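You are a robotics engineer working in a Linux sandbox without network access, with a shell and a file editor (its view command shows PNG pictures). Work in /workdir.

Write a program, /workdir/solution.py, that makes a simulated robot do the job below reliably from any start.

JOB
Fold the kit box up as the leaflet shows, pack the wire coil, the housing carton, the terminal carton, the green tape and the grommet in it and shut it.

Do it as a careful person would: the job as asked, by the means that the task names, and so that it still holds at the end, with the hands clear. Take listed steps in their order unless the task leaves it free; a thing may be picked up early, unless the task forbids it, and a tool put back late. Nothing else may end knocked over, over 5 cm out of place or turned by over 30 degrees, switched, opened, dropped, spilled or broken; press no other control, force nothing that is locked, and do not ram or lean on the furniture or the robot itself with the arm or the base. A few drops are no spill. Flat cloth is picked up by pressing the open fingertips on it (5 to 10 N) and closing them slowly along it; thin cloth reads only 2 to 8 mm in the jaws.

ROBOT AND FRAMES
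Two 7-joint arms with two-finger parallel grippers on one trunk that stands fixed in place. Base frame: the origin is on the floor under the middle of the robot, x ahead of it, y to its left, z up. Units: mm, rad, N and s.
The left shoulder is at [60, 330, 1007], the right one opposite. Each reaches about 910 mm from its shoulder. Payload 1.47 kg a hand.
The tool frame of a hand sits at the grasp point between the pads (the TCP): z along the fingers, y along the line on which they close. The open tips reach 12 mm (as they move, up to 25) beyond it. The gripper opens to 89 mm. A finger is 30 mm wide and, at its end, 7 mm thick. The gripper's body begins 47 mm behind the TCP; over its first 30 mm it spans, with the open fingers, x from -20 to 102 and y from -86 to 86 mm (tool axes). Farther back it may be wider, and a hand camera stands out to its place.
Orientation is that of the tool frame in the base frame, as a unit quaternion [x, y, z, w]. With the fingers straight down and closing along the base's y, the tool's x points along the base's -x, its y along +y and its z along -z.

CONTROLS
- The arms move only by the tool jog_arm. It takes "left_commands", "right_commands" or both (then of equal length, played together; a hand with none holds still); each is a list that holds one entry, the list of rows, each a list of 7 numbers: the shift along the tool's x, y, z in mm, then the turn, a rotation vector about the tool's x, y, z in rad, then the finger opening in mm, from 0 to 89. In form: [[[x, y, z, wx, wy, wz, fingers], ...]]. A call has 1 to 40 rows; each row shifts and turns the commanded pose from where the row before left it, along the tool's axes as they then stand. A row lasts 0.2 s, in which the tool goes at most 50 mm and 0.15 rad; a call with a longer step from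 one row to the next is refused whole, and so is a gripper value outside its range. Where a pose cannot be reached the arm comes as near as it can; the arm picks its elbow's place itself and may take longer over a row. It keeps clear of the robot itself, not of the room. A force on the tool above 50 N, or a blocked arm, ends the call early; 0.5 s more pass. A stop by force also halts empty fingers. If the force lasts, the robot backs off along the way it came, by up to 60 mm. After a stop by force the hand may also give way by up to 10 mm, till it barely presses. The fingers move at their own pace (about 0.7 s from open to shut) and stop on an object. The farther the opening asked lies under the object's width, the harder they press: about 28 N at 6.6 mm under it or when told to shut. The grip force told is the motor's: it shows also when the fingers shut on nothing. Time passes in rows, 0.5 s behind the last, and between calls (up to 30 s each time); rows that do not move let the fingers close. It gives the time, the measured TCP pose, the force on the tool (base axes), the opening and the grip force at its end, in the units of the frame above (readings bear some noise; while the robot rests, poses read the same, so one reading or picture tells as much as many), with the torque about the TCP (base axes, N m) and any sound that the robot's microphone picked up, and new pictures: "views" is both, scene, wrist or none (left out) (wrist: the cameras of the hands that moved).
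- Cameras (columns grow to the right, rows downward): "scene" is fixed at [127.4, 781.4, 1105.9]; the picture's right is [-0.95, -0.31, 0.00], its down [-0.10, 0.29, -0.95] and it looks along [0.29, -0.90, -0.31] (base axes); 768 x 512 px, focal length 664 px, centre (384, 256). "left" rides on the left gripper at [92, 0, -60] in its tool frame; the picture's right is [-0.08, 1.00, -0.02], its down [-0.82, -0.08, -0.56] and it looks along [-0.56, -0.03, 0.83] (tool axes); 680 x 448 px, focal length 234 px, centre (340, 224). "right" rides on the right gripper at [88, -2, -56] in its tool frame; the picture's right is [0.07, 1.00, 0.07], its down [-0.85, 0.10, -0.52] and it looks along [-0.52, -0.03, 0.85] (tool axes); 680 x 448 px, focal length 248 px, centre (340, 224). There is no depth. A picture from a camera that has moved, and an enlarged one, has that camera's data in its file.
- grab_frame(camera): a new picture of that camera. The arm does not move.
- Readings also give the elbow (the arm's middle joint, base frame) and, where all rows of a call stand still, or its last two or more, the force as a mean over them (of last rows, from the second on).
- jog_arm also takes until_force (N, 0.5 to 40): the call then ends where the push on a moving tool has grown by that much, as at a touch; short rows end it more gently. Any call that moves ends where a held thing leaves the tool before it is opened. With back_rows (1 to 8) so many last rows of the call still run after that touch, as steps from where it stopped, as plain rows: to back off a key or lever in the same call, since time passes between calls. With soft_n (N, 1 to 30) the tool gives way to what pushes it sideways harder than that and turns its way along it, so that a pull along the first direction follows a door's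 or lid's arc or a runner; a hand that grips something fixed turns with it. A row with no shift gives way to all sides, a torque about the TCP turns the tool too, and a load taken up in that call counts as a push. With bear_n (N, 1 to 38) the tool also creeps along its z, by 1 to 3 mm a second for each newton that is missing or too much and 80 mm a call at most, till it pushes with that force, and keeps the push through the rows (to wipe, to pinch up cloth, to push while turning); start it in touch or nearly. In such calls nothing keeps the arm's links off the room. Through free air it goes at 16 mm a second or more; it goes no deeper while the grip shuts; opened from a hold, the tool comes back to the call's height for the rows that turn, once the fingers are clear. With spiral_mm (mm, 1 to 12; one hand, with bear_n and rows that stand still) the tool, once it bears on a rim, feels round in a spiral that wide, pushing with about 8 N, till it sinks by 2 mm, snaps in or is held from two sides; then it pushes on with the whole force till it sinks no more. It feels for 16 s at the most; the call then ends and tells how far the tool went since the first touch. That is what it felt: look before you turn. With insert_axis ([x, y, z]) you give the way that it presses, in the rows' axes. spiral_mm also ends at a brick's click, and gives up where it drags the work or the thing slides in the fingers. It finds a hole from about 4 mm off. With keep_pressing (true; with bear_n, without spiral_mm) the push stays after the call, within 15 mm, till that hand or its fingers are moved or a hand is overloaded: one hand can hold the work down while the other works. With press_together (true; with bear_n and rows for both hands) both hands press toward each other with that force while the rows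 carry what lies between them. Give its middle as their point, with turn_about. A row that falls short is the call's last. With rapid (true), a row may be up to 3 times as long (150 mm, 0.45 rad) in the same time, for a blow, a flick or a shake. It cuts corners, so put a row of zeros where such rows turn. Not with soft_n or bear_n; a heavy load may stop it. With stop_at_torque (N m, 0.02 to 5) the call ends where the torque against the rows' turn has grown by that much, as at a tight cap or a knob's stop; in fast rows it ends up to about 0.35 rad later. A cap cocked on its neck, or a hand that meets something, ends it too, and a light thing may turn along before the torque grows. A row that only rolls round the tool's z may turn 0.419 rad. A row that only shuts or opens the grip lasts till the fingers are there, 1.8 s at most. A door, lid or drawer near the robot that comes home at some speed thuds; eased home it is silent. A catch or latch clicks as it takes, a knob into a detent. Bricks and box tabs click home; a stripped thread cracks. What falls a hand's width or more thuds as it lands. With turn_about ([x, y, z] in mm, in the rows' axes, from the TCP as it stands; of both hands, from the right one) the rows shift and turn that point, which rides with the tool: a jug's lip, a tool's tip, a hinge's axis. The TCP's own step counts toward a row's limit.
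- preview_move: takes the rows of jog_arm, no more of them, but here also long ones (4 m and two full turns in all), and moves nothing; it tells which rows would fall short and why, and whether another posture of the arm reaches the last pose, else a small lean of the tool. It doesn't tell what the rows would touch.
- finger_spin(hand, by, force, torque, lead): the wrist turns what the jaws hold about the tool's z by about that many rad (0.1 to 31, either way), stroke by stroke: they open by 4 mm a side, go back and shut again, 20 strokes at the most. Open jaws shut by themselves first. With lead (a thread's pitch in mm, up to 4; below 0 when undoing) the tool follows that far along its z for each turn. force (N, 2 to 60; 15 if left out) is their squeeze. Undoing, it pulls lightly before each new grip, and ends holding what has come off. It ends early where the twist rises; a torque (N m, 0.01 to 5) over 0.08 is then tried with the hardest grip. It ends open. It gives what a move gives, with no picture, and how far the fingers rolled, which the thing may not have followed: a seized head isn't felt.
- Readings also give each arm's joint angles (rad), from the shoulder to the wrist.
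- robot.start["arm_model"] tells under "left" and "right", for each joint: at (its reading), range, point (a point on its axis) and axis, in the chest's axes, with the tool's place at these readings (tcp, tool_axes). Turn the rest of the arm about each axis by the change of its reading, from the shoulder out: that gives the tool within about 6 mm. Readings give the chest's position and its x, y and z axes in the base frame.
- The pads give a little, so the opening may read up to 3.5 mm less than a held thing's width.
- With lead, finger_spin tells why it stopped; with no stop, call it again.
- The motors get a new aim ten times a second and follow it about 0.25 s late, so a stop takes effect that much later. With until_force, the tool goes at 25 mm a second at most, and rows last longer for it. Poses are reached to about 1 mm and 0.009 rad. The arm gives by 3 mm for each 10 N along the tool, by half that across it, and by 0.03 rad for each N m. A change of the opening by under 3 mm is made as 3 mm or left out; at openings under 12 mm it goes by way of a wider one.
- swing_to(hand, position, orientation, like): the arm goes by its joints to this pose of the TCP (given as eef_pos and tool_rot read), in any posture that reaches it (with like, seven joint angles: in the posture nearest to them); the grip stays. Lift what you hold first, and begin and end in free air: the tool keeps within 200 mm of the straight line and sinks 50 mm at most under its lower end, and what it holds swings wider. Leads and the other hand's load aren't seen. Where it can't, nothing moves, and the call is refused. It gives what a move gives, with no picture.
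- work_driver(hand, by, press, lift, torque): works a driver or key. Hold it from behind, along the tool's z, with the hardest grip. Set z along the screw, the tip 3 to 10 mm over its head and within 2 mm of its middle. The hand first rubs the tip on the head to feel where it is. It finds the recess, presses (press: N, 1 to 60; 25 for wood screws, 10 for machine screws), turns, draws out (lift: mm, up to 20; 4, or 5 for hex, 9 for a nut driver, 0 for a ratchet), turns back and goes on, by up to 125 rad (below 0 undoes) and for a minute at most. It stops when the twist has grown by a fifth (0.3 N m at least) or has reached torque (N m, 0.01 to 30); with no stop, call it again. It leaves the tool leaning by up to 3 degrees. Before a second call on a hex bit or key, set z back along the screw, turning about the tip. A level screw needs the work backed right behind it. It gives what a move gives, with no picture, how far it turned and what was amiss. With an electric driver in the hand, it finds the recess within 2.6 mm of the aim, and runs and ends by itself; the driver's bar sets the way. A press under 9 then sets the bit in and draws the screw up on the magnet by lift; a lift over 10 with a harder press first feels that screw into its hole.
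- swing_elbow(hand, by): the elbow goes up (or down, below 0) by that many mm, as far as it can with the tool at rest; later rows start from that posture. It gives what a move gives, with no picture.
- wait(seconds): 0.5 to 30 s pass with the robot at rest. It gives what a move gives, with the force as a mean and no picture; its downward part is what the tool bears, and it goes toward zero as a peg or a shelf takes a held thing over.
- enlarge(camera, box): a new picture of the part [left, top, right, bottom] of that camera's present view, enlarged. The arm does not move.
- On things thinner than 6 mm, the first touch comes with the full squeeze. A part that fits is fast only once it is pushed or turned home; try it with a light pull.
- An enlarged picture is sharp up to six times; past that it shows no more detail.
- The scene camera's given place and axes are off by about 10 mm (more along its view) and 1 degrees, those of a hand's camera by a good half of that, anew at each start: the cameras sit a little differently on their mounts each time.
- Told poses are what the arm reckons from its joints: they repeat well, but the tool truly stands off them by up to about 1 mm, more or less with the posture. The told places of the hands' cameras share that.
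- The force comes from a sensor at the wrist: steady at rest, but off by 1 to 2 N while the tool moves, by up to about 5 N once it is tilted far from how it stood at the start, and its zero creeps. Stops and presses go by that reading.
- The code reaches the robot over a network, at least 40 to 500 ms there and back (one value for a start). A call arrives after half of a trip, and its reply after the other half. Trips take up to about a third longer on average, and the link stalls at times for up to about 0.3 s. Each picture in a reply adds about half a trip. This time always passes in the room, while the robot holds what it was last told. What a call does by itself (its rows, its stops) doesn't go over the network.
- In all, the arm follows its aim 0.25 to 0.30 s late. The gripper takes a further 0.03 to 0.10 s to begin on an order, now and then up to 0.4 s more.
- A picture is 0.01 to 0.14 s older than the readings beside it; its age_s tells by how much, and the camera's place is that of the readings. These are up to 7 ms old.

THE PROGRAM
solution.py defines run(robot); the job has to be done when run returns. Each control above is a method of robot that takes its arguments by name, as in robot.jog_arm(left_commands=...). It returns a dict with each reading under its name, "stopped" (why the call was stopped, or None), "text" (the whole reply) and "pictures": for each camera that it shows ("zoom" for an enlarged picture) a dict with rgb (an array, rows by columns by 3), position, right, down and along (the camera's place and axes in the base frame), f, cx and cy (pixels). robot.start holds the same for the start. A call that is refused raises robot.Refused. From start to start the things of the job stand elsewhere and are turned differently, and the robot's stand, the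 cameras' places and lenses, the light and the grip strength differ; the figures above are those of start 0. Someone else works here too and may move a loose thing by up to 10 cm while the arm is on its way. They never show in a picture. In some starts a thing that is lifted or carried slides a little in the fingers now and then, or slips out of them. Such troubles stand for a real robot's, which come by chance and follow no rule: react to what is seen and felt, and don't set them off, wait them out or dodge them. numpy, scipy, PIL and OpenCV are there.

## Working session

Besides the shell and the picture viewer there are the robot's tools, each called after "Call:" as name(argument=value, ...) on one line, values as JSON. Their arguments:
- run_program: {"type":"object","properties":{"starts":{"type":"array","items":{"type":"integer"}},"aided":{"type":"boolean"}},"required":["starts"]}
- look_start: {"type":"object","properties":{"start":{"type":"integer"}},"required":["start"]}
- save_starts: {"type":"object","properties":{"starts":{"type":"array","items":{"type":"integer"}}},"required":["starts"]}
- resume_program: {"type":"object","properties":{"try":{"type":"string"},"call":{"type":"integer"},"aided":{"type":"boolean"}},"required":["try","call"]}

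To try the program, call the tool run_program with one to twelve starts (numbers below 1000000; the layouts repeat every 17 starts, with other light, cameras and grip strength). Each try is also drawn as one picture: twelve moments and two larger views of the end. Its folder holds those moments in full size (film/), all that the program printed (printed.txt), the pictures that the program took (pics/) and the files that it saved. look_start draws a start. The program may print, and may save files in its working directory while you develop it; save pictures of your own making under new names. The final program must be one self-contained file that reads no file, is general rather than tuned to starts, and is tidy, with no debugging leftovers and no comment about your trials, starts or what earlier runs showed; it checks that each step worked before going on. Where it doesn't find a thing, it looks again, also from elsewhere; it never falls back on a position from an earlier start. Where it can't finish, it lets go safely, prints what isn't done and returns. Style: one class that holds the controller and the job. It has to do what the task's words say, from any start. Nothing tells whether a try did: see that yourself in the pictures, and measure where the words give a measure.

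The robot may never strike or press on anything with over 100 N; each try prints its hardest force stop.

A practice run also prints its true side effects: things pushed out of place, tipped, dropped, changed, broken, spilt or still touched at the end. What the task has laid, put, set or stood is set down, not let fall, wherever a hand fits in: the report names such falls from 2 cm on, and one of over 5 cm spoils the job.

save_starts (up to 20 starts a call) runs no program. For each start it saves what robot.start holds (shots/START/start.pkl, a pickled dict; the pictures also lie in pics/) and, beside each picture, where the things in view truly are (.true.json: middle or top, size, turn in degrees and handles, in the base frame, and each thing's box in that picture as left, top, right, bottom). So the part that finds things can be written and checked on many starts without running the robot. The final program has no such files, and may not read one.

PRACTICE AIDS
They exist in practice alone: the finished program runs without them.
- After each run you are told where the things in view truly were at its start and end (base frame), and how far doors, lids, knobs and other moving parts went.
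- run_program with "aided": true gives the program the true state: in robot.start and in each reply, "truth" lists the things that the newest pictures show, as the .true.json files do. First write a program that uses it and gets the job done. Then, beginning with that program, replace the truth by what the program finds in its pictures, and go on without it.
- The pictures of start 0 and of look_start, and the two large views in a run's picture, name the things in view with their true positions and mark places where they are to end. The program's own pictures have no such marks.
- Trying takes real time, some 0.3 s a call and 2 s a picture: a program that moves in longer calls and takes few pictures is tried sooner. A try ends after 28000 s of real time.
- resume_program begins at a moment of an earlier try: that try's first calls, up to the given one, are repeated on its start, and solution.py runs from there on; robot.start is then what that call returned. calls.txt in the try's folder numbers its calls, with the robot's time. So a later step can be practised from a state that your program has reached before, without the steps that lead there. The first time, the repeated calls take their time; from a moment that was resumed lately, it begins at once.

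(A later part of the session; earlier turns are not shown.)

Call:
run_program(starts=[1000,1001,1002,1003,1004,1005,1006,1007,1008,1009,1010,1011])

```text
start 1000: the program ran to its end; ended at 725 s after 317 calls; force stops 0; side effects: grommet was let fall 4 cm into its place; picture: runs/073_start1000/film.png
truly, at the start (base frame, mm): kit box middle [519.0, -129.0, 737.0], turned 11.0 degrees; wire coil middle [743.0, -302.0, 744.0]; kit box inside top [518.0, -128.0, 739.0], turned 11.0 degrees; housing carton middle [486.0, 390.0, 751.0], turned -69.0 degrees; terminal carton middle [545.0, -482.0, 749.0], turned -146.0 degrees; green tape middle [391.0, -397.0, 746.0], turned 91.0 degrees; grommet middle [602.0, 238.0, 749.0], turned 69.0 degrees; kit box lid middle [472.0, 105.0, 737.0], turned to 0.0 degrees (shut 90.0, open 0.0); kit box right lid wing middle [576.0, 130.0, 737.0], turned to 0.0 degrees (shut 90.0, open 0.0); kit box back wall middle [495.0, -9.0, 737.0], turned to -0.0 degrees (shut 90.0, open 0.0); kit box lid flap middle [450.0, 216.0, 737.0], turned to 0.0 degrees (shut 90.0, open 0.0); kit box left lid wing middle [366.0, 88.0, 737.0], turned to 0.0 degrees (shut 90.0, open 0.0); kit box right back ear middle [610.0, 13.0, 737.0], turned to 0.0 degrees (shut 90.0, open 0.0); kit box left back ear middle [380.0, -33.0, 737.0], turned to 0.0 degrees (shut 90.0, open 0.0); kit box left front ear middle [428.0, -272.0, 737.0], turned to -0.0 degrees (shut 90.0, open 0.0); kit box left side middle [404.0, -152.0, 737.0], turned to 0.0 degrees (shut 90.0, open 0.0)
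truly, at the end (base frame, mm): kit box middle [495.0, -115.0, 737.0], turned 4.0 degrees; wire coil middle [532.0, -150.0, 747.0]; kit box inside top [495.0, -113.0, 739.0], turned 4.0 degrees; housing carton middle [536.0, -64.0, 754.0], turned -86.0 degrees; terminal carton middle [454.0, -165.0, 752.0], turned -176.0 degrees; green tape middle [457.0, -107.0, 749.0], turned 164.0 degrees; grommet middle [466.0, -52.0, 752.0], turned -26.0 degrees; kit box wall top middle [501.0, -208.0, 788.0], turned to 90.6 degrees (shut 90.0, open 0.0); kit box front wall middle [501.0, -212.0, 763.0], turned to 89.4 degrees (shut 90.0, open 0.0); kit box left front ear middle [439.0, -212.0, 763.0], turned to 89.6 degrees (shut 90.0, open 0.0); kit box lid flap middle [501.0, -200.0, 767.0], turned to 87.2 degrees (shut 90.0, open 0.0); kit box inner wall middle [501.0, -205.0, 763.0], turned to 88.6 degrees (shut 90.0, open 0.0); kit box right front ear middle [563.0, -204.0, 763.0], turned to 89.6 degrees (shut 90.0, open 0.0); kit box lid middle [495.0, -108.0, 788.0], turned to 92.5 degrees (shut 90.0, open 0.0); kit box left lid wing middle [407.0, -117.0, 768.0], turned to 88.4 degrees (shut 90.0, open 0.0); kit box left side middle [404.0, -121.0, 763.0], turned to 90.0 degrees (shut 90.0, open 0.0)
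truly, parts that move: kit box lid turns from 90 (shut) to 0 (open) degrees: 0 at the start, -1.9 to 92.5 on the way, 92.5 at the end; kit box right lid wing turns from 90 (shut) to 0 (open) degrees: 0 at the start, -0.1 to 148 on the way, 88.1 at the end; kit box back wall turns from 90 (shut) to 0 (open) degrees: -0 at the start, -0.1 to 87.5 on the way, 87.5 at the end; kit box lid flap turns from 90 (shut) to 0 (open) degrees: 0 at the start, -30.2 to 132 on the way, 87.2 at the end; kit box left lid wing turns from 90 (shut) to 0 (open) degrees: 0 at the start, 0 to 148.6 on the way, 88.4 at the end; kit box right back ear turns from 90 (shut) to 0 (open) degrees: 0 at the start, -38.6 to 153.2 on the way, 86.2 at the end; kit box left back ear turns from 90 (shut) to 0 (open) degrees: 0 at the start, -42.8 to 155.7 on the way, 89.5 at the end; kit box left front ear turns from 90 (shut) to 0 (open) degrees: -0 at the start, -42.8 to 153.4 on the way, 89.6 at the end

start 1001: the program ran to its end; ended at 1764 s after 916 calls; force stops 0; side effects: none; picture: runs/073_start1001/film.png
truly, at the start (base frame, mm): kit box middle [511.0, -156.0, 747.0], turned -6.0 degrees; wire coil middle [481.0, -417.0, 754.0]; kit box inside top [511.0, -154.0, 748.0], turned -6.0 degrees; housing carton middle [499.0, 319.0, 761.0], turned -54.0 degrees; terminal carton middle [474.0, -532.0, 759.0], turned 135.0 degrees; green tape middle [725.0, -414.0, 755.0], turned 110.0 degrees; grommet middle [379.0, 48.0, 759.0], turned -92.0 degrees; kit box inner wall middle [492.0, -334.0, 747.0], turned to 0.0 degrees (shut 90.0, open 0.0); kit box wall top middle [495.0, -306.0, 747.0], turned to -0.0 degrees (shut 90.0, open 0.0); kit box left lid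 wing middle [430.0, 97.0, 747.0], turned to 0.0 degrees (shut 90.0, open 0.0); kit box left back ear middle [408.0, -22.0, 747.0], turned to 0.0 degrees (shut 90.0, open 0.0); kit box front wall middle [498.0, -277.0, 747.0], turned to -0.0 degrees (shut 90.0, open 0.0); kit box left front ear middle [382.0, -265.0, 747.0], turned to -0.0 degrees (shut 90.0, open 0.0); kit box right front ear middle [615.0, -290.0, 747.0], turned to -0.0 degrees (shut 90.0, open 0.0); kit box lid middle [536.0, 82.0, 747.0], turned to 0.0 degrees (shut 90.0, open 0.0); kit box back wall middle [524.0, -34.0, 747.0], turned to -0.0 degrees (shut 90.0, open 0.0)
truly, at the end (base frame, mm): kit box middle [477.0, -117.0, 747.0], turned 2.0 degrees; wire coil middle [514.0, -151.0, 757.0]; kit box inside top [477.0, -115.0, 748.0], turned 2.0 degrees; housing carton middle [519.0, -68.0, 764.0], turned 92.0 degrees; terminal carton middle [520.0, -555.0, 759.0], turned 137.0 degrees; green tape middle [725.0, -414.0, 755.0], turned 110.0 degrees; grommet middle [428.0, 390.0, 759.0], turned -92.0 degrees; kit box lid flap middle [466.0, 213.0, 802.0], turned to 77.7 degrees (shut 90.0, open 0.0); kit box wall top middle [480.0, -210.0, 798.0], turned to 91.6 degrees (shut 90.0, open 0.0); kit box front wall middle [480.0, -213.0, 773.0], turned to 89.4 degrees (shut 90.0, open 0.0); kit box inner wall middle [480.0, -206.0, 773.0], turned to 87.6 degrees (shut 90.0, open 0.0); kit box right lid wing middle [556.0, 124.0, 788.0], turned to 88.0 degrees (shut 90.0, open 0.0); kit box left lid wing middle [381.0, 119.0, 788.0], turned to 88.3 degrees (shut 90.0, open 0.0); kit box lid middle [469.0, 121.0, 768.0], turned to -1.3 degrees (shut 90.0, open 0.0); kit box left side middle [385.0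, -120.0, 773.0], turned to 89.8 degrees (shut 90.0, open 0.0); kit box right side middle [568.0, -114.0, 773.0], turned to 89.9 degrees (shut 90.0, open 0.0)
truly, parts that move: kit box inner wall turns from 90 (shut) to 0 (open) degrees: 0 at the start, 0 to 108.6 on the way, 87.6 at the end; kit box wall top turns from 90 (shut) to 0 (open) degrees: -0 at the start, -0 to 97.9 on the way, 91.6 at the end; kit box left lid wing turns from 90 (shut) to 0 (open) degrees: 0 at the start, 0 to 148.3 on the way, 88.3 at the end; kit box left back ear turns from 90 (shut) to 0 (open) degrees: 0 at the start, -33.7 to 156.5 on the way, 88 at the end; kit box front wall turns from 90 (shut) to 0 (open) degrees: -0 at the start, -0 to 90.5 on the way, 89.4 at the end; kit box left front ear turns from 90 (shut) to 0 (open) degrees: -0 at the start, -33.8 to 152.6 on the way, 89.6 at the end; kit box right front ear turns from 90 (shut) to 0 (open) degrees: -0 at the start, -37.3 to 152.8 on the way, 89.6 at the end; kit box lid turns from 90 (shut) to 0 (open) degrees: 0 at the start, -1.6 to 11.1 on the way, -1.3 at the end
Stopped, because the parts did not all get into the box. Not done: packing the parts, shutting the box.

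start 1002: the program ran to its end; ended at 717 s after 303 calls; force stops 0; side effects: none; picture: runs/073_start1002/film.png
truly, at the start (base frame, mm): kit box middle [611.0, 30.0, 743.0], turned -7.0 degrees; wire coil middle [495.0, -407.0, 749.0]; kit box inside top [612.0, 31.0, 744.0], turned -7.0 degrees; housing carton middle [528.0, -312.0, 756.0], turned -113.0 degrees; terminal carton middle [632.0, 476.0, 755.0], turned -125.0 degrees; green tape middle [662.0, -335.0, 750.0], turned 132.0 degrees; grommet middle [477.0, 353.0, 755.0], turned -82.0 degrees; kit box inner wall middle [588.0, -148.0, 743.0], turned to 0.0 degrees (shut 90.0, open 0.0); kit box left back ear middle [511.0, 166.0, 743.0], turned to 0.0 degrees (shut 90.0, open 0.0); kit box left front ear middle [479.0, -77.0, 743.0], turned to -0.0 degrees (shut 90.0, open 0.0); kit box wall top middle [592.0, -120.0, 743.0], turned to -0.0 degrees (shut 90.0, open 0.0); kit box left lid wing middle [536.0, 284.0, 743.0], turned to 0.0 degrees (shut 90.0, open 0.0); kit box front wall middle [596.0, -92.0, 743.0], turned to -0.0 degrees (shut 90.0, open 0.0); kit box left side middle [495.0, 45.0, 743.0], turned to 0.0 degrees (shut 90.0, open 0.0); kit box back wall middle [627.0, 151.0, 743.0], turned to -0.0 degrees (shut 90.0, open 0.0); kit box lid middle [642.0, 267.0, 743.0], turned to 0.0 degrees (shut 90.0, open 0.0)
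truly, at the end (base frame, mm): kit box inside top [550.0, -110.0, 744.0], turned -5.0 degrees; grommet middle [535.0, -43.0, 758.0], turned -175.0 degrees; kit box wall top middle [541.0, -205.0, 794.0], turned to 91.2 degrees (shut 90.0, open 0.0); kit box front wall middle [541.0, -208.0, 768.0], turned to 89.4 degrees (shut 90.0, open 0.0); kit box inner wall middle [542.0, -201.0, 768.0], turned to 88.0 degrees (shut 90.0, open 0.0); kit box lid flap middle [542.0, -197.0, 766.0], turned to 87.5 degrees (shut 90.0, open 0.0); kit box lid middle [550.0, -106.0, 790.0], turned to 92.6 degrees (shut 90.0, open 0.0); kit box left side middle [458.0, -104.0, 768.0], turned to 90.0 degrees (shut 90.0, open 0.0); kit box left lid wing middle [462.0, -102.0, 770.0], turned to 88.0 degrees (shut 90.0, open 0.0); kit box right side middle [641.0, -120.0, 768.0], turned to 89.8 degrees (shut 90.0, open 0.0); spray bottle middle [854.0, -458.0, 876.0], turned -1.0 degrees
truly, parts that move: kit box inner wall turns from 90 (shut) to 0 (open) degrees: 0 at the start, 0 to 108.9 on the way, 88 at the end; kit box left back ear turns from 90 (shut) to 0 (open) degrees: 0 at the start, -32.4 to 153.4 on the way, 89.6 at the end; kit box left front ear turns from 90 (shut) to 0 (open) degrees: -0 at the start, -32.5 to 151.8 on the way, 89.6 at the end; kit box wall top turns from 90 (shut) to 0 (open) degrees: -0 at the start, -0 to 98 on the way, 91.2 at the end; kit box left lid wing turns from 90 (shut) to 0 (open) degrees: 0 at the start, 0 to 146.4 on the way, 88 at the end; kit box front wall turns from 90 (shut) to 0 (open) degrees: -0 at the start, -0 to 90.7 on the way, 89.4 at the end; kit box left side turns from 90 (shut) to 0 (open) degrees: 0 at the start, 0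 to 147.6 on the way, 90 at the end; kit box back wall turns from 90 (shut) to 0 (open) degrees: -0 at the start, -0 to 89.4 on the way, 89.4 at the end

start 1003: the program ran to its end; ended at 661 s after 280 calls; force stops 0; side effects: none; picture: runs/073_start1003/film.png
truly, at the start (base frame, mm): kit box middle [412.0, -158.0, 746.0], turned 0.0 degrees; wire coil middle [481.0, -420.0, 752.0]; kit box inside top [412.0, -156.0, 747.0], turned 0.0 degrees; housing carton middle [346.0, 311.0, 759.0], turned 56.0 degrees; terminal carton middle [435.0, -504.0, 758.0], turned -115.0 degrees; green tape middle [451.0, 292.0, 754.0], turned 120.0 degrees; grommet middle [533.0, -551.0, 757.0], turned 47.0 degrees; kit box back wall middle [413.0, -36.0, 746.0], turned to -0.0 degrees (shut 90.0, open 0.0); kit box lid middle [413.0, 81.0, 746.0], turned to 0.0 degrees (shut 90.0, open 0.0); kit box right back ear middle [530.0, -37.0, 746.0], turned to 0.0 degrees (shut 90.0, open 0.0); kit box right lid wing middle [520.0, 84.0, 746.0], turned to 0.0 degrees (shut 90.0, open 0.0); kit box left lid wing middle [306.0, 85.0, 746.0], turned to 0.0 degrees (shut 90.0, open 0.0); kit box left back ear middle [296.0, -35.0, 746.0], turned to 0.0 degrees (shut 90.0, open 0.0); kit box lid flap middle [414.0, 194.0, 746.0], turned to 0.0 degrees (shut 90.0, open 0.0); kit box right side middle [529.0, -158.0, 746.0], turned to 0.0 degrees (shut 90.0, open 0.0); kit box inner wall middle [411.0, -337.0, 746.0], turned to 0.0 degrees (shut 90.0, open 0.0)
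truly, at the end (base frame, mm): kit box middle [425.0, -114.0, 746.0], turned -6.0 degrees; housing carton middle [476.0, -70.0, 762.0], turned -95.0 degrees; green tape middle [389.0, -98.0, 757.0], turned -3.0 degrees; kit box wall top middle [416.0, -207.0, 797.0], turned to 91.0 degrees (shut 90.0, open 0.0); kit box front wall middle [416.0, -210.0, 771.0], turned to 89.4 degrees (shut 90.0, open 0.0); kit box lid flap middle [417.0, -198.0, 775.0], turned to 87.0 degrees (shut 90.0, open 0.0); kit box inner wall middle [417.0, -203.0, 772.0], turned to 88.2 degrees (shut 90.0, open 0.0); kit box lid middle [426.0, -107.0, 796.0], turned to 92.7 degrees (shut 90.0, open 0.0); kit box right lid wing middle [513.0, -118.0, 776.0], turned to 88.1 degrees (shut 90.0, open 0.0); kit box right side middle [517.0, -123.0, 771.0], turned to 90.0 degrees (shut 90.0, open 0.0); box leaflet middle [780.0, -213.0, 877.0], turned -95.0 degrees; kit box left lid wing middle [339.0, -101.0, 776.0], turned to 88.3 degrees (shut 90.0, open 0.0); kit box left side middle [334.0, -105.0, 771.0], turned to 90.2 degrees (shut 90.0, open 0.0)
truly, parts that move: kit box back wall turns from 90 (shut) to 0 (open) degrees: -0 at the start, -0 to 87.5 on the way, 87.5 at the end; kit box lid turns from 90 (shut) to 0 (open) degrees: 0 at the start, -1.8 to 92.7 on the way, 92.7 at the end; kit box right back ear turns from 90 (shut) to 0 (open) degrees: 0 at the start, -36.4 to 154.2 on the way, 86.6 at the end; kit box right lid wing turns from 90 (shut) to 0 (open) degrees: 0 at the start, 0 to 148.1 on the way, 88.1 at the end; kit box left lid wing turns from 90 (shut) to 0 (open) degrees: 0 at the start, 0 to 148.5 on the way, 88.3 at the end; kit box left back ear turns from 90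 (shut) to 0 (open) degrees: 0 at the start, -38.5 to 154.1 on the way, 89.5 at the end; kit box lid flap turns from 90 (shut) to 0 (open) degrees: 0 at the start, -30.1 to 131.7 on the way, 87 at the end; kit box right side turns from 90 (shut) to 0 (open) degrees: 0 at the start, 0 to 148.7 on the way, 90 at the end

start 1004: the program ran to its end; ended at 700 s after 293 calls; force stops 0; side effects: none; picture: runs/073_start1004/film.png
truly, at the start (base frame, mm): kit box middle [516.0, -93.0, 744.0], turned 45.0 degrees; wire coil middle [699.0, -402.0, 751.0]; kit box inside top [515.0, -92.0, 746.0], turned 45.0 degrees; housing carton middle [433.0, -319.0, 758.0], turned 107.0 degrees; terminal carton middle [459.0, 356.0, 756.0], turned -65.0 degrees; green tape middle [466.0, -395.0, 752.0], turned -146.0 degrees; grommet middle [595.0, 370.0, 755.0], turned -174.0 degrees; kit box right lid wing middle [422.0, 155.0, 744.0], turned to 0.0 degrees (shut 90.0, open 0.0); kit box right back ear middle [514.0, 76.0, 744.0], turned to 0.0 degrees (shut 90.0, open 0.0); kit box lid middle [348.0, 77.0, 744.0], turned to -0.0 degrees (shut 90.0, open 0.0); kit box left front ear middle [519.0, -263.0, 744.0], turned to -0.0 degrees (shut 90.0, open 0.0); kit box back wall middle [430.0, -6.0, 744.0], turned to -0.0 degrees (shut 90.0, open 0.0); kit box lid flap middle [269.0, 158.0, 744.0], turned to -0.0 degrees (shut 90.0, open 0.0); kit box left side middle [433.0, -175.0, 744.0], turned to 0.0 degrees (shut 90.0, open 0.0); kit box left lid wing middle [270.0, 5.0, 744.0], turned to 0.0 degrees (shut 90.0, open 0.0); kit box right side middle [600.0, -11.0, 744.0], turned to 0.0 degrees (shut 90.0, open 0.0)
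truly, at the end (base frame, mm): kit box inside top [504.0, -90.0, 746.0], turned 10.0 degrees; grommet middle [471.0, -30.0, 758.0], turned 109.0 degrees; kit box wall top middle [520.0, -183.0, 795.0], turned to 92.3 degrees (shut 90.0, open 0.0); kit box front wall middle [520.0, -187.0, 770.0], turned to 89.5 degrees (shut 90.0, open 0.0); kit box lid flap middle [518.0, -175.0, 774.0], turned to 87.2 degrees (shut 90.0, open 0.0); kit box inner wall middle [519.0, -180.0, 770.0], turned to 86.9 degrees (shut 90.0, open 0.0); kit box lid middle [503.0, -84.0, 795.0], turned to 92.5 degrees (shut 90.0, open 0.0); kit box left lid wing middle [417.0, -102.0, 775.0], turned to 88.4 degrees (shut 90.0, open 0.0); kit box left side middle [414.0, -107.0, 770.0], turned to 90.1 degrees (shut 90.0, open 0.0); kit box right lid wing middle [589.0, -73.0, 775.0], turned to 88.6 degrees (shut 90.0, open 0.0); spray bottle middle [861.0, 345.0, 878.0], turned 104.0 degrees; kit box right side middle [594.0, -76.0, 770.0], turned to 89.8 degrees (shut 90.0, open 0.0)
truly, parts that move: kit box right lid wing turns from 90 (shut) to 0 (open) degrees: 0 at the start, 0 to 148.9 on the way, 88.6 at the end; kit box right back ear turns from 90 (shut) to 0 (open) degrees: 0 at the start, -31.2 to 156.8 on the way, 88 at the end; kit box lid turns from 90 (shut) to 0 (open) degrees: -0 at the start, -1.9 to 92.5 on the way, 92.5 at the end; kit box left front ear turns from 90 (shut) to 0 (open) degrees: -0 at the start, -38.5 to 153.8 on the way, 89.6 at the end; kit box back wall turns from 90 (shut) to 0 (open) degrees: -0 at the start, -0 to 87.5 on the way, 87.5 at the end; kit box lid flap turns from 90 (shut) to 0 (open) degrees: -0 at the start, -29.3 to 132 on the way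, 87.2 at the end; kit box left side turns from 90 (shut) to 0 (open) degrees: 0 at the start, 0 to 149.2 on the way, 90.1 at the end; kit box left lid wing turns from 90 (shut) to 0 (open) degrees: 0 at the start, 0 to 148.5 on the way, 88.4 at the end

start 1005: the program ran to its end; ended at 786 s after 306 calls; force stops 0; side effects: none; picture: runs/073_start1005/film.png
truly, at the start (base frame, mm): kit box middle [533.0, -202.0, 735.0], turned -17.0 degrees; wire coil middle [719.0, -567.0, 742.0]; kit box inside top [533.0, -201.0, 737.0], turned -17.0 degrees; housing carton middle [651.0, 191.0, 749.0], turned 66.0 degrees; terminal carton middle [534.0, -542.0, 747.0], turned 20.0 degrees; green tape middle [436.0, -467.0, 743.0], turned 23.0 degrees; grommet middle [432.0, 13.0, 748.0], turned -151.0 degrees; kit box left lid wing middle [500.0, 61.0, 735.0], turned to 0.0 degrees (shut 90.0, open 0.0); kit box left back ear middle [456.0, -52.0, 735.0], turned to 0.0 degrees (shut 90.0, open 0.0); kit box left front ear middle [385.0, -286.0, 735.0], turned to -0.0 degrees (shut 90.0, open 0.0); kit box inner wall middle [481.0, -374.0, 735.0], turned to 0.0 degrees (shut 90.0, open 0.0); kit box wall top middle [489.0, -347.0, 735.0], turned to -0.0 degrees (shut 90.0, open 0.0); kit box front wall middle [497.0, -319.0, 735.0], turned to -0.0 degrees (shut 90.0, open 0.0); kit box lid middle [602.0, 27.0, 735.0], turned to 0.0 degrees (shut 90.0, open 0.0); kit box back wall middle [568.0, -85.0, 735.0], turned to -0.0 degrees (shut 90.0, open 0.0); kit box left side middle [420.0, -168.0, 735.0], turned to 0.0 degrees (shut 90.0, open 0.0)
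truly, at the end (base frame, mm): kit box middle [505.0, -105.0, 735.0], turned -5.0 degrees; kit box inside top [505.0, -103.0, 737.0], turned -5.0 degrees; grommet middle [486.0, -38.0, 751.0], turned 116.0 degrees; kit box wall top middle [497.0, -198.0, 786.0], turned to 89.2 degrees (shut 90.0, open 0.0); kit box front wall middle [497.0, -201.0, 761.0], turned to 89.4 degrees (shut 90.0, open 0.0); kit box lid flap middle [498.0, -190.0, 765.0], turned to 87.3 degrees (shut 90.0, open 0.0); kit box inner wall middle [497.0, -194.0, 761.0], turned to 89.9 degrees (shut 90.0, open 0.0); kit box lid middle [505.0, -98.0, 786.0], turned to 92.4 degrees (shut 90.0, open 0.0); kit box left lid wing middle [418.0, -94.0, 766.0], turned to 88.4 degrees (shut 90.0, open 0.0); kit box right lid wing middle [592.0, -108.0, 766.0], turned to 89.0 degrees (shut 90.0, open 0.0); kit box left side middle [414.0, -97.0, 761.0], turned to 90.4 degrees (shut 90.0, open 0.0); kit box right side middle [596.0, -112.0, 761.0], turned to 90.1 degrees (shut 90.0, open 0.0)
truly, parts that move: kit box left lid wing turns from 90 (shut) to 0 (open) degrees: 0 at the start, 0 to 148.4 on the way, 88.4 at the end; kit box left back ear turns from 90 (shut) to 0 (open) degrees: 0 at the start, -40.6 to 156.3 on the way, 89.5 at the end; kit box left front ear turns from 90 (shut) to 0 (open) degrees: -0 at the start, -40.7 to 153.2 on the way, 89.6 at the end; kit box inner wall turns from 90 (shut) to 0 (open) degrees: 0 at the start, 0 to 109.3 on the way, 89.9 at the end; kit box wall top turns from 90 (shut) to 0 (open) degrees: -0 at the start, -0 to 97.3 on the way, 89.2 at the end; kit box front wall turns from 90 (shut) to 0 (open) degrees: -0 at the start, -0 to 90.5 on the way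, 89.4 at the end; kit box lid turns from 90 (shut) to 0 (open) degrees: 0 at the start, -1.6 to 92.5 on the way, 92.4 at the end; kit box back wall turns from 90 (shut) to 0 (open) degrees: -0 at the start, -0 to 87.5 on the way, 87.5 at the end

start 1006: the program ran to its end; ended at 735 s after 316 calls; force stops 0; side effects: none; picture: runs/073_start1006/film.png
truly, at the start (base frame, mm): kit box middle [632.0, -16.0, 739.0], turned 14.0 degrees; wire coil middle [782.0, -339.0, 746.0]; kit box inside top [632.0, -14.0, 741.0], turned 14.0 degrees; housing carton middle [647.0, 395.0, 754.0], turned -138.0 degrees; terminal carton middle [592.0, -336.0, 751.0], turned -95.0 degrees; green tape middle [503.0, -273.0, 747.0], turned -140.0 degrees; grommet middle [424.0, 349.0, 750.0], turned 51.0 degrees; kit box left lid wing middle [470.0, 194.0, 739.0], turned to 0.0 degrees (shut 90.0, open 0.0); kit box lid middle [575.0, 217.0, 739.0], turned to 0.0 degrees (shut 90.0, open 0.0); kit box left back ear middle [489.0, 75.0, 739.0], turned to 0.0 degrees (shut 90.0, open 0.0); kit box lid flap middle [548.0, 326.0, 739.0], turned to 0.0 degrees (shut 90.0, open 0.0); kit box back wall middle [603.0, 103.0, 739.0], turned to -0.0 degrees (shut 90.0, open 0.0); kit box right lid wing middle [678.0, 246.0, 739.0], turned to 0.0 degrees (shut 90.0, open 0.0); kit box left front ear middle [548.0, -163.0, 739.0], turned to -0.0 degrees (shut 90.0, open 0.0); kit box left side middle [518.0, -44.0, 739.0], turned to 0.0 degrees (shut 90.0, open 0.0); kit box right back ear middle [717.0, 130.0, 739.0], turned to 0.0 degrees (shut 90.0, open 0.0)
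truly, at the end (base frame, mm): kit box middle [527.0, 39.0, 739.0], turned 10.0 degrees; wire coil middle [568.0, 10.0, 749.0]; kit box inside top [527.0, 41.0, 741.0], turned 10.0 degrees; housing carton middle [562.0, 94.0, 757.0], turned 100.0 degrees; terminal carton middle [490.0, -16.0, 754.0], turned -170.0 degrees; green tape middle [487.0, 44.0, 750.0], turned -73.0 degrees; grommet middle [493.0, 100.0, 753.0], turned -40.0 degrees; kit box back wall middle [510.0, 136.0, 765.0], turned to 87.5 degrees (shut 90.0, open 0.0); kit box right back ear middle [572.0, 142.0, 764.0], turned to 89.5 degrees (shut 90.0, open 0.0); kit box left back ear middle [449.0, 121.0, 764.0], turned to 89.5 degrees (shut 90.0, open 0.0); kit box wall top middle [543.0, -53.0, 790.0], turned to 91.5 degrees (shut 90.0, open 0.0); kit box lid middle [526.0, 47.0, 790.0], turned to 92.5 degrees (shut 90.0, open 0.0); kit box front wall middle [544.0, -56.0, 765.0], turned to 89.5 degrees (shut 90.0, open 0.0)
truly, parts that move: kit box left lid wing turns from 90 (shut) to 0 (open) degrees: 0 at the start, -0.2 to 147.9 on the way, 88.1 at the end; kit box lid turns from 90 (shut) to 0 (open) degrees: 0 at the start, -1.7 to 92.5 on the way, 92.5 at the end; kit box left back ear turns from 90 (shut) to 0 (open) degrees: 0 at the start, -33.8 to 155.4 on the way, 89.5 at the end; kit box lid flap turns from 90 (shut) to 0 (open) degrees: 0 at the start, -30.7 to 132.4 on the way, 87.2 at the end; kit box back wall turns from 90 (shut) to 0 (open) degrees: -0 at the start, -0 to 87.5 on the way, 87.5 at the end; kit box right lid wing turns from 90 (shut) to 0 (open) degrees: 0 at the start, 0 to 149.1 on the way, 88.7 at the end; kit box left front ear turns from 90 (shut)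 to 0 (open) degrees: -0 at the start, -33.9 to 154.1 on the way, 89.6 at the end; kit box left side turns from 90 (shut) to 0 (open) degrees: 0 at the start, 0 to 148.1 on the way, 90.5 at the end

start 1007: the program ran to its end; ended at 729 s after 328 calls; force stops 0; side effects: none; picture: runs/073_start1007/film.png
truly, at the start (base frame, mm): kit box middle [556.0, -80.0, 750.0], turned 23.0 degrees; wire coil middle [608.0, -414.0, 757.0]; kit box inside top [555.0, -78.0, 751.0], turned 23.0 degrees; housing carton middle [492.0, -360.0, 764.0], turned -99.0 degrees; terminal carton middle [645.0, 347.0, 760.0], turned 113.0 degrees; green tape middle [809.0, -270.0, 758.0], turned 142.0 degrees; grommet middle [517.0, 314.0, 762.0], turned 78.0 degrees; kit box lid middle [464.0, 141.0, 750.0], turned to 0.0 degrees (shut 90.0, open 0.0); kit box left lid wing middle [364.0, 103.0, 750.0], turned to 0.0 degrees (shut 90.0, open 0.0); kit box lid flap middle [420.0, 245.0, 750.0], turned to 0.0 degrees (shut 90.0, open 0.0); kit box back wall middle [509.0, 33.0, 750.0], turned to -0.0 degrees (shut 90.0, open 0.0); kit box right lid wing middle [561.0, 185.0, 750.0], turned to 0.0 degrees (shut 90.0, open 0.0); kit box left back ear middle [401.0, -13.0, 750.0], turned to 0.0 degrees (shut 90.0, open 0.0); kit box left front ear middle [495.0, -238.0, 750.0], turned to -0.0 degrees (shut 90.0, open 0.0); kit box left side middle [448.0, -125.0, 750.0], turned to 0.0 degrees (shut 90.0, open 0.0); kit box right back ear middle [617.0, 78.0, 750.0], turned to 0.0 degrees (shut 90.0, open 0.0)
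truly, at the end (base frame, mm): kit box middle [524.0, 20.0, 750.0], turned 12.0 degrees; wire coil middle [566.0, -9.0, 760.0]; kit box inside top [524.0, 21.0, 751.0], turned 12.0 degrees; housing carton middle [556.0, 75.0, 767.0], turned -78.0 degrees; terminal carton middle [490.0, -38.0, 763.0], turned -168.0 degrees; green tape middle [484.0, 22.0, 761.0], turned -145.0 degrees; grommet middle [489.0, 79.0, 765.0], turned -11.0 degrees; kit box back wall middle [504.0, 115.0, 775.0], turned to 87.5 degrees (shut 90.0, open 0.0); kit box right back ear middle [566.0, 124.0, 775.0], turned to 89.5 degrees (shut 90.0, open 0.0); kit box left back ear middle [443.0, 98.0, 775.0], turned to 89.5 degrees (shut 90.0, open 0.0); kit box wall top middle [544.0, -72.0, 801.0], turned to 91.2 degrees (shut 90.0, open 0.0); spray bottle middle [850.0, 417.0, 883.0], turned -38.0 degrees; kit box front wall middle [545.0, -75.0, 775.0], turned to 89.4 degrees (shut 90.0, open 0.0); kit box inner wall middle [543.0, -68.0, 775.0], turned to 88.0 degrees (shut 90.0, open 0.0); kit box lid flap middle [542.0, -64.0, 779.0], turned to 87.1 degrees (shut 90.0, open 0.0)
truly, parts that move: kit box lid turns from 90 (shut) to 0 (open) degrees: 0 at the start, -1.6 to 92.6 on the way, 92.6 at the end; kit box left lid wing turns from 90 (shut) to 0 (open) degrees: 0 at the start, -0.1 to 148.4 on the way, 88.2 at the end; kit box lid flap turns from 90 (shut) to 0 (open) degrees: 0 at the start, -30.2 to 131.6 on the way, 87.1 at the end; kit box back wall turns from 90 (shut) to 0 (open) degrees: -0 at the start, -0 to 87.7 on the way, 87.5 at the end; kit box right lid wing turns from 90 (shut) to 0 (open) degrees: 0 at the start, -0.1 to 148 on the way, 88.1 at the end; kit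 box left back ear turns from 90 (shut) to 0 (open) degrees: 0 at the start, -33.5 to 156.3 on the way, 89.5 at the end; kit box left front ear turns from 90 (shut) to 0 (open) degrees: -0 at the start, -33.5 to 154.4 on the way, 89.6 at the end; kit box left side turns from 90 (shut) to 0 (open) degrees: 0 at the start, 0 to 148 on the way, 90.1 at the end

start 1008: the program ran to its end; ended at 676 s after 297 calls; force stops 0; side effects: none; picture: runs/073_start1008/film.png
truly, at the start (base frame, mm): kit box middle [552.0, -131.0, 741.0], turned 1.0 degrees; wire coil middle [787.0, -381.0, 749.0]; kit box inside top [552.0, -130.0, 743.0], turned 1.0 degrees; housing carton middle [712.0, 313.0, 755.0], turned -57.0 degrees; terminal carton middle [438.0, -343.0, 753.0], turned 130.0 degrees; green tape middle [542.0, -540.0, 750.0], turned 53.0 degrees; grommet middle [448.0, 308.0, 752.0], turned 115.0 degrees; kit box left lid wing middle [440.0, 109.0, 741.0], turned to 0.0 degrees (shut 90.0, open 0.0); kit box lid middle [548.0, 108.0, 741.0], turned to 0.0 degrees (shut 90.0, open 0.0); kit box left back ear middle [433.0, -12.0, 741.0], turned to 0.0 degrees (shut 90.0, open 0.0); kit box lid flap middle [546.0, 220.0, 741.0], turned to 0.0 degrees (shut 90.0, open 0.0); kit box back wall middle [550.0, -9.0, 741.0], turned to -0.0 degrees (shut 90.0, open 0.0); kit box left front ear middle [437.0, -256.0, 741.0], turned to -0.0 degrees (shut 90.0, open 0.0); kit box right lid wing middle [655.0, 113.0, 741.0], turned to 0.0 degrees (shut 90.0, open 0.0); kit box wall top middle [554.0, -282.0, 741.0], turned to -0.0 degrees (shut 90.0, open 0.0); kit box inner wall middle [555.0, -311.0, 741.0], turned to 0.0 degrees (shut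 90.0, open 0.0)
truly, at the end (base frame, mm): kit box middle [490.0, -121.0, 741.0], turned 6.0 degrees; kit box inside top [489.0, -119.0, 743.0], turned 6.0 degrees; grommet middle [460.0, -59.0, 755.0], turned 54.0 degrees; kit box wall top middle [499.0, -214.0, 792.0], turned to 91.1 degrees (shut 90.0, open 0.0); kit box front wall middle [500.0, -217.0, 767.0], turned to 89.4 degrees (shut 90.0, open 0.0); kit box lid flap middle [498.0, -206.0, 771.0], turned to 87.0 degrees (shut 90.0, open 0.0); kit box inner wall middle [499.0, -210.0, 767.0], turned to 88.1 degrees (shut 90.0, open 0.0); kit box lid middle [489.0, -114.0, 792.0], turned to 92.7 degrees (shut 90.0, open 0.0); kit box left lid wing middle [402.0, -126.0, 772.0], turned to 88.1 degrees (shut 90.0, open 0.0); kit box left side middle [399.0, -130.0, 767.0], turned to 90.4 degrees (shut 90.0, open 0.0); kit box right lid wing middle [576.0, -108.0, 772.0], turned to 88.2 degrees (shut 90.0, open 0.0); kit box right side middle [581.0, -112.0, 767.0], turned to 89.5 degrees (shut 90.0, open 0.0)
truly, parts that move: kit box left lid wing turns from 90 (shut) to 0 (open) degrees: 0 at the start, -0.1 to 148 on the way, 88.1 at the end; kit box lid turns from 90 (shut) to 0 (open) degrees: 0 at the start, -1.8 to 92.7 on the way, 92.7 at the end; kit box left back ear turns from 90 (shut) to 0 (open) degrees: 0 at the start, -43.1 to 156.4 on the way, 89.5 at the end; kit box lid flap turns from 90 (shut) to 0 (open) degrees: 0 at the start, -30.4 to 131.8 on the way, 87 at the end; kit box back wall turns from 90 (shut) to 0 (open) degrees: -0 at the start, -0 to 87.5 on the way, 87.5 at the end; kit box left front ear turns from 90 (shut) to 0 (open) degrees: -0 at the start, -43.1 to 152.8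 on the way, 89.6 at the end; kit box right lid wing turns from 90 (shut) to 0 (open) degrees: 0 at the start, 0 to 148.2 on the way, 88.2 at the end; kit box wall top turns from 90 (shut) to 0 (open) degrees: -0 at the start, -0 to 97.9 on the way, 91.1 at the end

start 1009: the program ran to its end; ended at 731 s after 321 calls; force stops 0; side effects: none; picture: runs/073_start1009/film.png
truly, at the start (base frame, mm): kit box middle [480.0, -121.0, 743.0], turned -10.0 degrees; wire coil middle [689.0, -198.0, 750.0]; kit box inside top [480.0, -120.0, 744.0], turned -10.0 degrees; housing carton middle [555.0, 378.0, 756.0], turned 58.0 degrees; terminal carton middle [589.0, -448.0, 755.0], turned 42.0 degrees; green tape middle [369.0, -362.0, 750.0], turned 28.0 degrees; grommet middle [632.0, 497.0, 754.0], turned 156.0 degrees; kit box left lid wing middle [418.0, 137.0, 743.0], turned to 0.0 degrees (shut 90.0, open 0.0); kit box lid middle [522.0, 114.0, 743.0], turned to 0.0 degrees (shut 90.0, open 0.0); kit box wall top middle [453.0, -270.0, 743.0], turned to -0.0 degrees (shut 90.0, open 0.0); kit box inner wall middle [448.0, -298.0, 743.0], turned to 0.0 degrees (shut 90.0, open 0.0); kit box front wall middle [458.0, -242.0, 743.0], turned to -0.0 degrees (shut 90.0, open 0.0); kit box left back ear middle [386.0, 19.0, 743.0], turned to 0.0 degrees (shut 90.0, open 0.0); kit box back wall middle [502.0, -1.0, 743.0], turned to -0.0 degrees (shut 90.0, open 0.0); kit box lid flap middle [543.0, 225.0, 743.0], turned to 0.0 degrees (shut 90.0, open 0.0); kit box right front ear middle [573.0, -263.0, 743.0], turned to -0.0 degrees (shut 90.0, open 0.0)
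truly, at the end (base frame, mm): kit box middle [467.0, -102.0, 743.0], turned 0.0 degrees; grommet middle [445.0, -34.0, 759.0], turned -122.0 degrees; kit box wall top middle [467.0, -195.0, 794.0], turned to 91.9 degrees (shut 90.0, open 0.0); kit box front wall middle [467.0, -199.0, 768.0], turned to 89.4 degrees (shut 90.0, open 0.0); kit box lid flap middle [467.0, -187.0, 773.0], turned to 87.3 degrees (shut 90.0, open 0.0); kit box inner wall middle [467.0, -192.0, 768.0], turned to 87.3 degrees (shut 90.0, open 0.0); kit box lid middle [467.0, -95.0, 794.0], turned to 92.4 degrees (shut 90.0, open 0.0); kit box right lid wing middle [554.0, -98.0, 774.0], turned to 88.0 degrees (shut 90.0, open 0.0); kit box right side middle [558.0, -102.0, 768.0], turned to 89.8 degrees (shut 90.0, open 0.0); kit box left lid wing middle [379.0, -99.0, 774.0], turned to 88.3 degrees (shut 90.0, open 0.0); kit box left side middle [375.0, -102.0, 768.0], turned to 90.1 degrees (shut 90.0, open 0.0)
truly, parts that move: kit box left lid wing turns from 90 (shut) to 0 (open) degrees: 0 at the start, 0 to 148.4 on the way, 88.3 at the end; kit box lid turns from 90 (shut) to 0 (open) degrees: 0 at the start, -2 to 92.5 on the way, 92.4 at the end; kit box wall top turns from 90 (shut) to 0 (open) degrees: -0 at the start, -0 to 97.6 on the way, 91.9 at the end; kit box inner wall turns from 90 (shut) to 0 (open) degrees: 0 at the start, 0 to 108.6 on the way, 87.3 at the end; kit box front wall turns from 90 (shut) to 0 (open) degrees: -0 at the start, -0 to 90.4 on the way, 89.4 at the end; kit box left back ear turns from 90 (shut) to 0 (open) degrees: 0 at the start, -31.7 to 156.9 on the way, 89.5 at the end; kit box back wall turns from 90 (shut) to 0 (open) degrees: -0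 at the start, -0.2 to 87.5 on the way, 87.5 at the end; kit box lid flap turns from 90 (shut) to 0 (open) degrees: 0 at the start, -32.4 to 132.2 on the way, 87.3 at the end

start 1010: the program ran to its end; ended at 694 s after 300 calls; force stops 0; side effects: none; picture: runs/073_start1010/film.png
truly, at the start (base frame, mm): kit box middle [580.0, -76.0, 734.0], turned 3.0 degrees; wire coil middle [751.0, -288.0, 741.0]; kit box inside top [580.0, -75.0, 736.0], turned 3.0 degrees; housing carton middle [676.0, 358.0, 748.0], turned -13.0 degrees; terminal carton middle [443.0, -284.0, 746.0], turned 124.0 degrees; green tape middle [461.0, -438.0, 743.0], turned -103.0 degrees; grommet middle [830.0, 240.0, 747.0], turned -85.0 degrees; kit box inner wall middle [590.0, -256.0, 734.0], turned to 0.0 degrees (shut 90.0, open 0.0); kit box left front ear middle [470.0, -206.0, 734.0], turned to -0.0 degrees (shut 90.0, open 0.0); kit box wall top middle [589.0, -227.0, 734.0], turned to -0.0 degrees (shut 90.0, open 0.0); kit box front wall middle [587.0, -198.0, 734.0], turned to -0.0 degrees (shut 90.0, open 0.0); kit box left back ear middle [456.0, 38.0, 734.0], turned to 0.0 degrees (shut 90.0, open 0.0); kit box left lid wing middle [459.0, 160.0, 734.0], turned to 0.0 degrees (shut 90.0, open 0.0); kit box left side middle [463.0, -83.0, 734.0], turned to 0.0 degrees (shut 90.0, open 0.0); kit box right front ear middle [704.0, -192.0, 734.0], turned to -0.0 degrees (shut 90.0, open 0.0); kit box back wall middle [573.0, 46.0, 734.0], turned to -0.0 degrees (shut 90.0, open 0.0)
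truly, at the end (base frame, mm): kit box middle [527.0, -72.0, 734.0], turned -6.0 degrees; wire coil middle [558.0, -113.0, 744.0]; kit box inside top [527.0, -70.0, 736.0], turned -6.0 degrees; housing carton middle [576.0, -30.0, 751.0], turned -96.0 degrees; green tape middle [489.0, -57.0, 746.0], turned -24.0 degrees; grommet middle [513.0, -7.0, 750.0], turned -173.0 degrees; kit box wall top middle [517.0, -165.0, 785.0], turned to 91.0 degrees (shut 90.0, open 0.0); kit box front wall middle [517.0, -168.0, 760.0], turned to 89.4 degrees (shut 90.0, open 0.0); kit box inner wall middle [518.0, -161.0, 760.0], turned to 88.2 degrees (shut 90.0, open 0.0); kit box lid flap middle [518.0, -157.0, 763.0], turned to 87.0 degrees (shut 90.0, open 0.0); kit box lid middle [528.0, -65.0, 785.0], turned to 92.7 degrees (shut 90.0, open 0.0); kit box left lid wing middle [440.0, -59.0, 765.0], turned to 88.4 degrees (shut 90.0, open 0.0); kit box left side middle [436.0, -62.0, 760.0], turned to 90.3 degrees (shut 90.0, open 0.0); kit box right lid wing middle [614.0, -78.0, 765.0], turned to 89.0 degrees (shut 90.0, open 0.0); kit box right side middle [618.0, -82.0, 760.0], turned to 90.4 degrees (shut 90.0, open 0.0)
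truly, parts that move: kit box inner wall turns from 90 (shut) to 0 (open) degrees: 0 at the start, 0 to 109 on the way, 88.2 at the end; kit box left front ear turns from 90 (shut) to 0 (open) degrees: -0 at the start, -36.1 to 153.6 on the way, 89.6 at the end; kit box wall top turns from 90 (shut) to 0 (open) degrees: -0 at the start, -0 to 97.5 on the way, 91 at the end; kit box front wall turns from 90 (shut) to 0 (open) degrees: -0 at the start, -0 to 90.5 on the way, 89.4 at the end; kit box left back ear turns from 90 (shut) to 0 (open) degrees: 0 at the start, -36 to 155.2 on the way, 89.5 at the end; kit box left lid wing turns from 90 (shut) to 0 (open) degrees: 0 at the start, -0.1 to 148.6 on the way, 88.4 at the end; kit box left side turns from 90 (shut) to 0 (open) degrees: 0 at the start, 0 to 148.6 on the way, 90.3 at the end; kit box right front ear turns from 90 (shut) to 0 (open) degrees: -0 at the start, -43.8 to 151.8 on the way, 89.6 at the end

start 1011: the program ran to its end; ended at 898 s after 329 calls; force stops 0; side effects: none; picture: runs/073_start1011/film.png
truly, at the start (base frame, mm): kit box middle [621.0, 25.0, 740.0], turned 50.0 degrees; wire coil middle [732.0, -230.0, 748.0]; kit box inside top [619.0, 26.0, 742.0], turned 50.0 degrees; housing carton middle [656.0, 462.0, 753.0], turned -53.0 degrees; terminal carton middle [494.0, 496.0, 752.0], turned 165.0 degrees; green tape middle [592.0, -418.0, 748.0], turned -101.0 degrees; grommet middle [584.0, -265.0, 753.0], turned -11.0 degrees; kit box left front ear middle [638.0, -144.0, 740.0], turned to -0.0 degrees (shut 90.0, open 0.0); kit box left side middle [545.0, -65.0, 740.0], turned to 0.0 degrees (shut 90.0, open 0.0); kit box lid middle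 [438.0, 180.0, 740.0], turned to -0.0 degrees (shut 90.0, open 0.0); kit box left lid wing middle [366.0, 100.0, 740.0], turned to 0.0 degrees (shut 90.0, open 0.0); kit box back wall middle [528.0, 104.0, 740.0], turned to -0.0 degrees (shut 90.0, open 0.0); kit box lid flap middle [353.0, 252.0, 740.0], turned to 0.0 degrees (shut 90.0, open 0.0); kit box right lid wing middle [505.0, 263.0, 740.0], turned to 0.0 degrees (shut 90.0, open 0.0); kit box left back ear middle [452.0, 14.0, 740.0], turned to 0.0 degrees (shut 90.0, open 0.0); kit box right back ear middle [604.0, 193.0, 740.0], turned to 0.0 degrees (shut 90.0, open 0.0)
truly, at the end (base frame, mm): kit box middle [542.0, 81.0, 740.0], turned 9.0 degrees; wire coil middle [584.0, 52.0, 751.0]; kit box inside top [542.0, 83.0, 742.0], turned 9.0 degrees; housing carton middle [580.0, 132.0, 756.0], turned 99.0 degrees; terminal carton middle [507.0, 24.0, 755.0], turned -171.0 degrees; green tape middle [504.0, 85.0, 751.0], turned -70.0 degrees; grommet middle [511.0, 140.0, 756.0], turned 91.0 degrees; kit box back wall middle [528.0, 177.0, 766.0], turned to 87.7 degrees (shut 90.0, open 0.0); kit box left back ear middle [466.0, 164.0, 766.0], turned to 89.5 degrees (shut 90.0, open 0.0); kit box right back ear middle [590.0, 183.0, 766.0], turned to 89.5 degrees (shut 90.0, open 0.0); kit box lid middle [541.0, 88.0, 792.0], turned to 92.2 degrees (shut 90.0, open 0.0); kit box left lid wing middle [455.0, 71.0, 772.0], turned to 88.0 degrees (shut 90.0, open 0.0); kit box right lid wing middle [629.0, 98.0, 772.0], turned to 88.1 degrees (shut 90.0, open 0.0); kit box left side middle [452.0, 67.0, 766.0], turned to 89.9 degrees (shut 90.0, open 0.0); kit box right side middle [633.0, 95.0, 766.0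], turned to 90.5 degrees (shut 90.0, open 0.0); spray bottle middle [862.0, 398.0, 874.0], turned -99.0 degrees
truly, parts that move: kit box left front ear turns from 90 (shut) to 0 (open) degrees: -0 at the start, -37.4 to 153.6 on the way, 89.6 at the end; kit box left side turns from 90 (shut) to 0 (open) degrees: 0 at the start, 0 to 148.9 on the way, 89.9 at the end; kit box lid turns from 90 (shut) to 0 (open) degrees: -0 at the start, -1.8 to 92.2 on the way, 92.2 at the end; kit box left lid wing turns from 90 (shut) to 0 (open) degrees: 0 at the start, -0.1 to 147.7 on the way, 88 at the end; kit box back wall turns from 90 (shut) to 0 (open) degrees: -0 at the start, -0 to 87.7 on the way, 87.7 at the end; kit box lid flap turns from 90 (shut) to 0 (open) degrees: 0 at the start, -30.4 to 132.1 on the way, 87.5 at the end; kit box right lid wing turns from 90 (shut) to 0 (open) degrees: 0 at the start, 0 to 146 on the way, 88.1 at the end; kit box left back ear turns from 90 (shut) to 0 (open) degrees: 0 at the start, -37.3 to 156.3 on the way, 89.5 at the end
```

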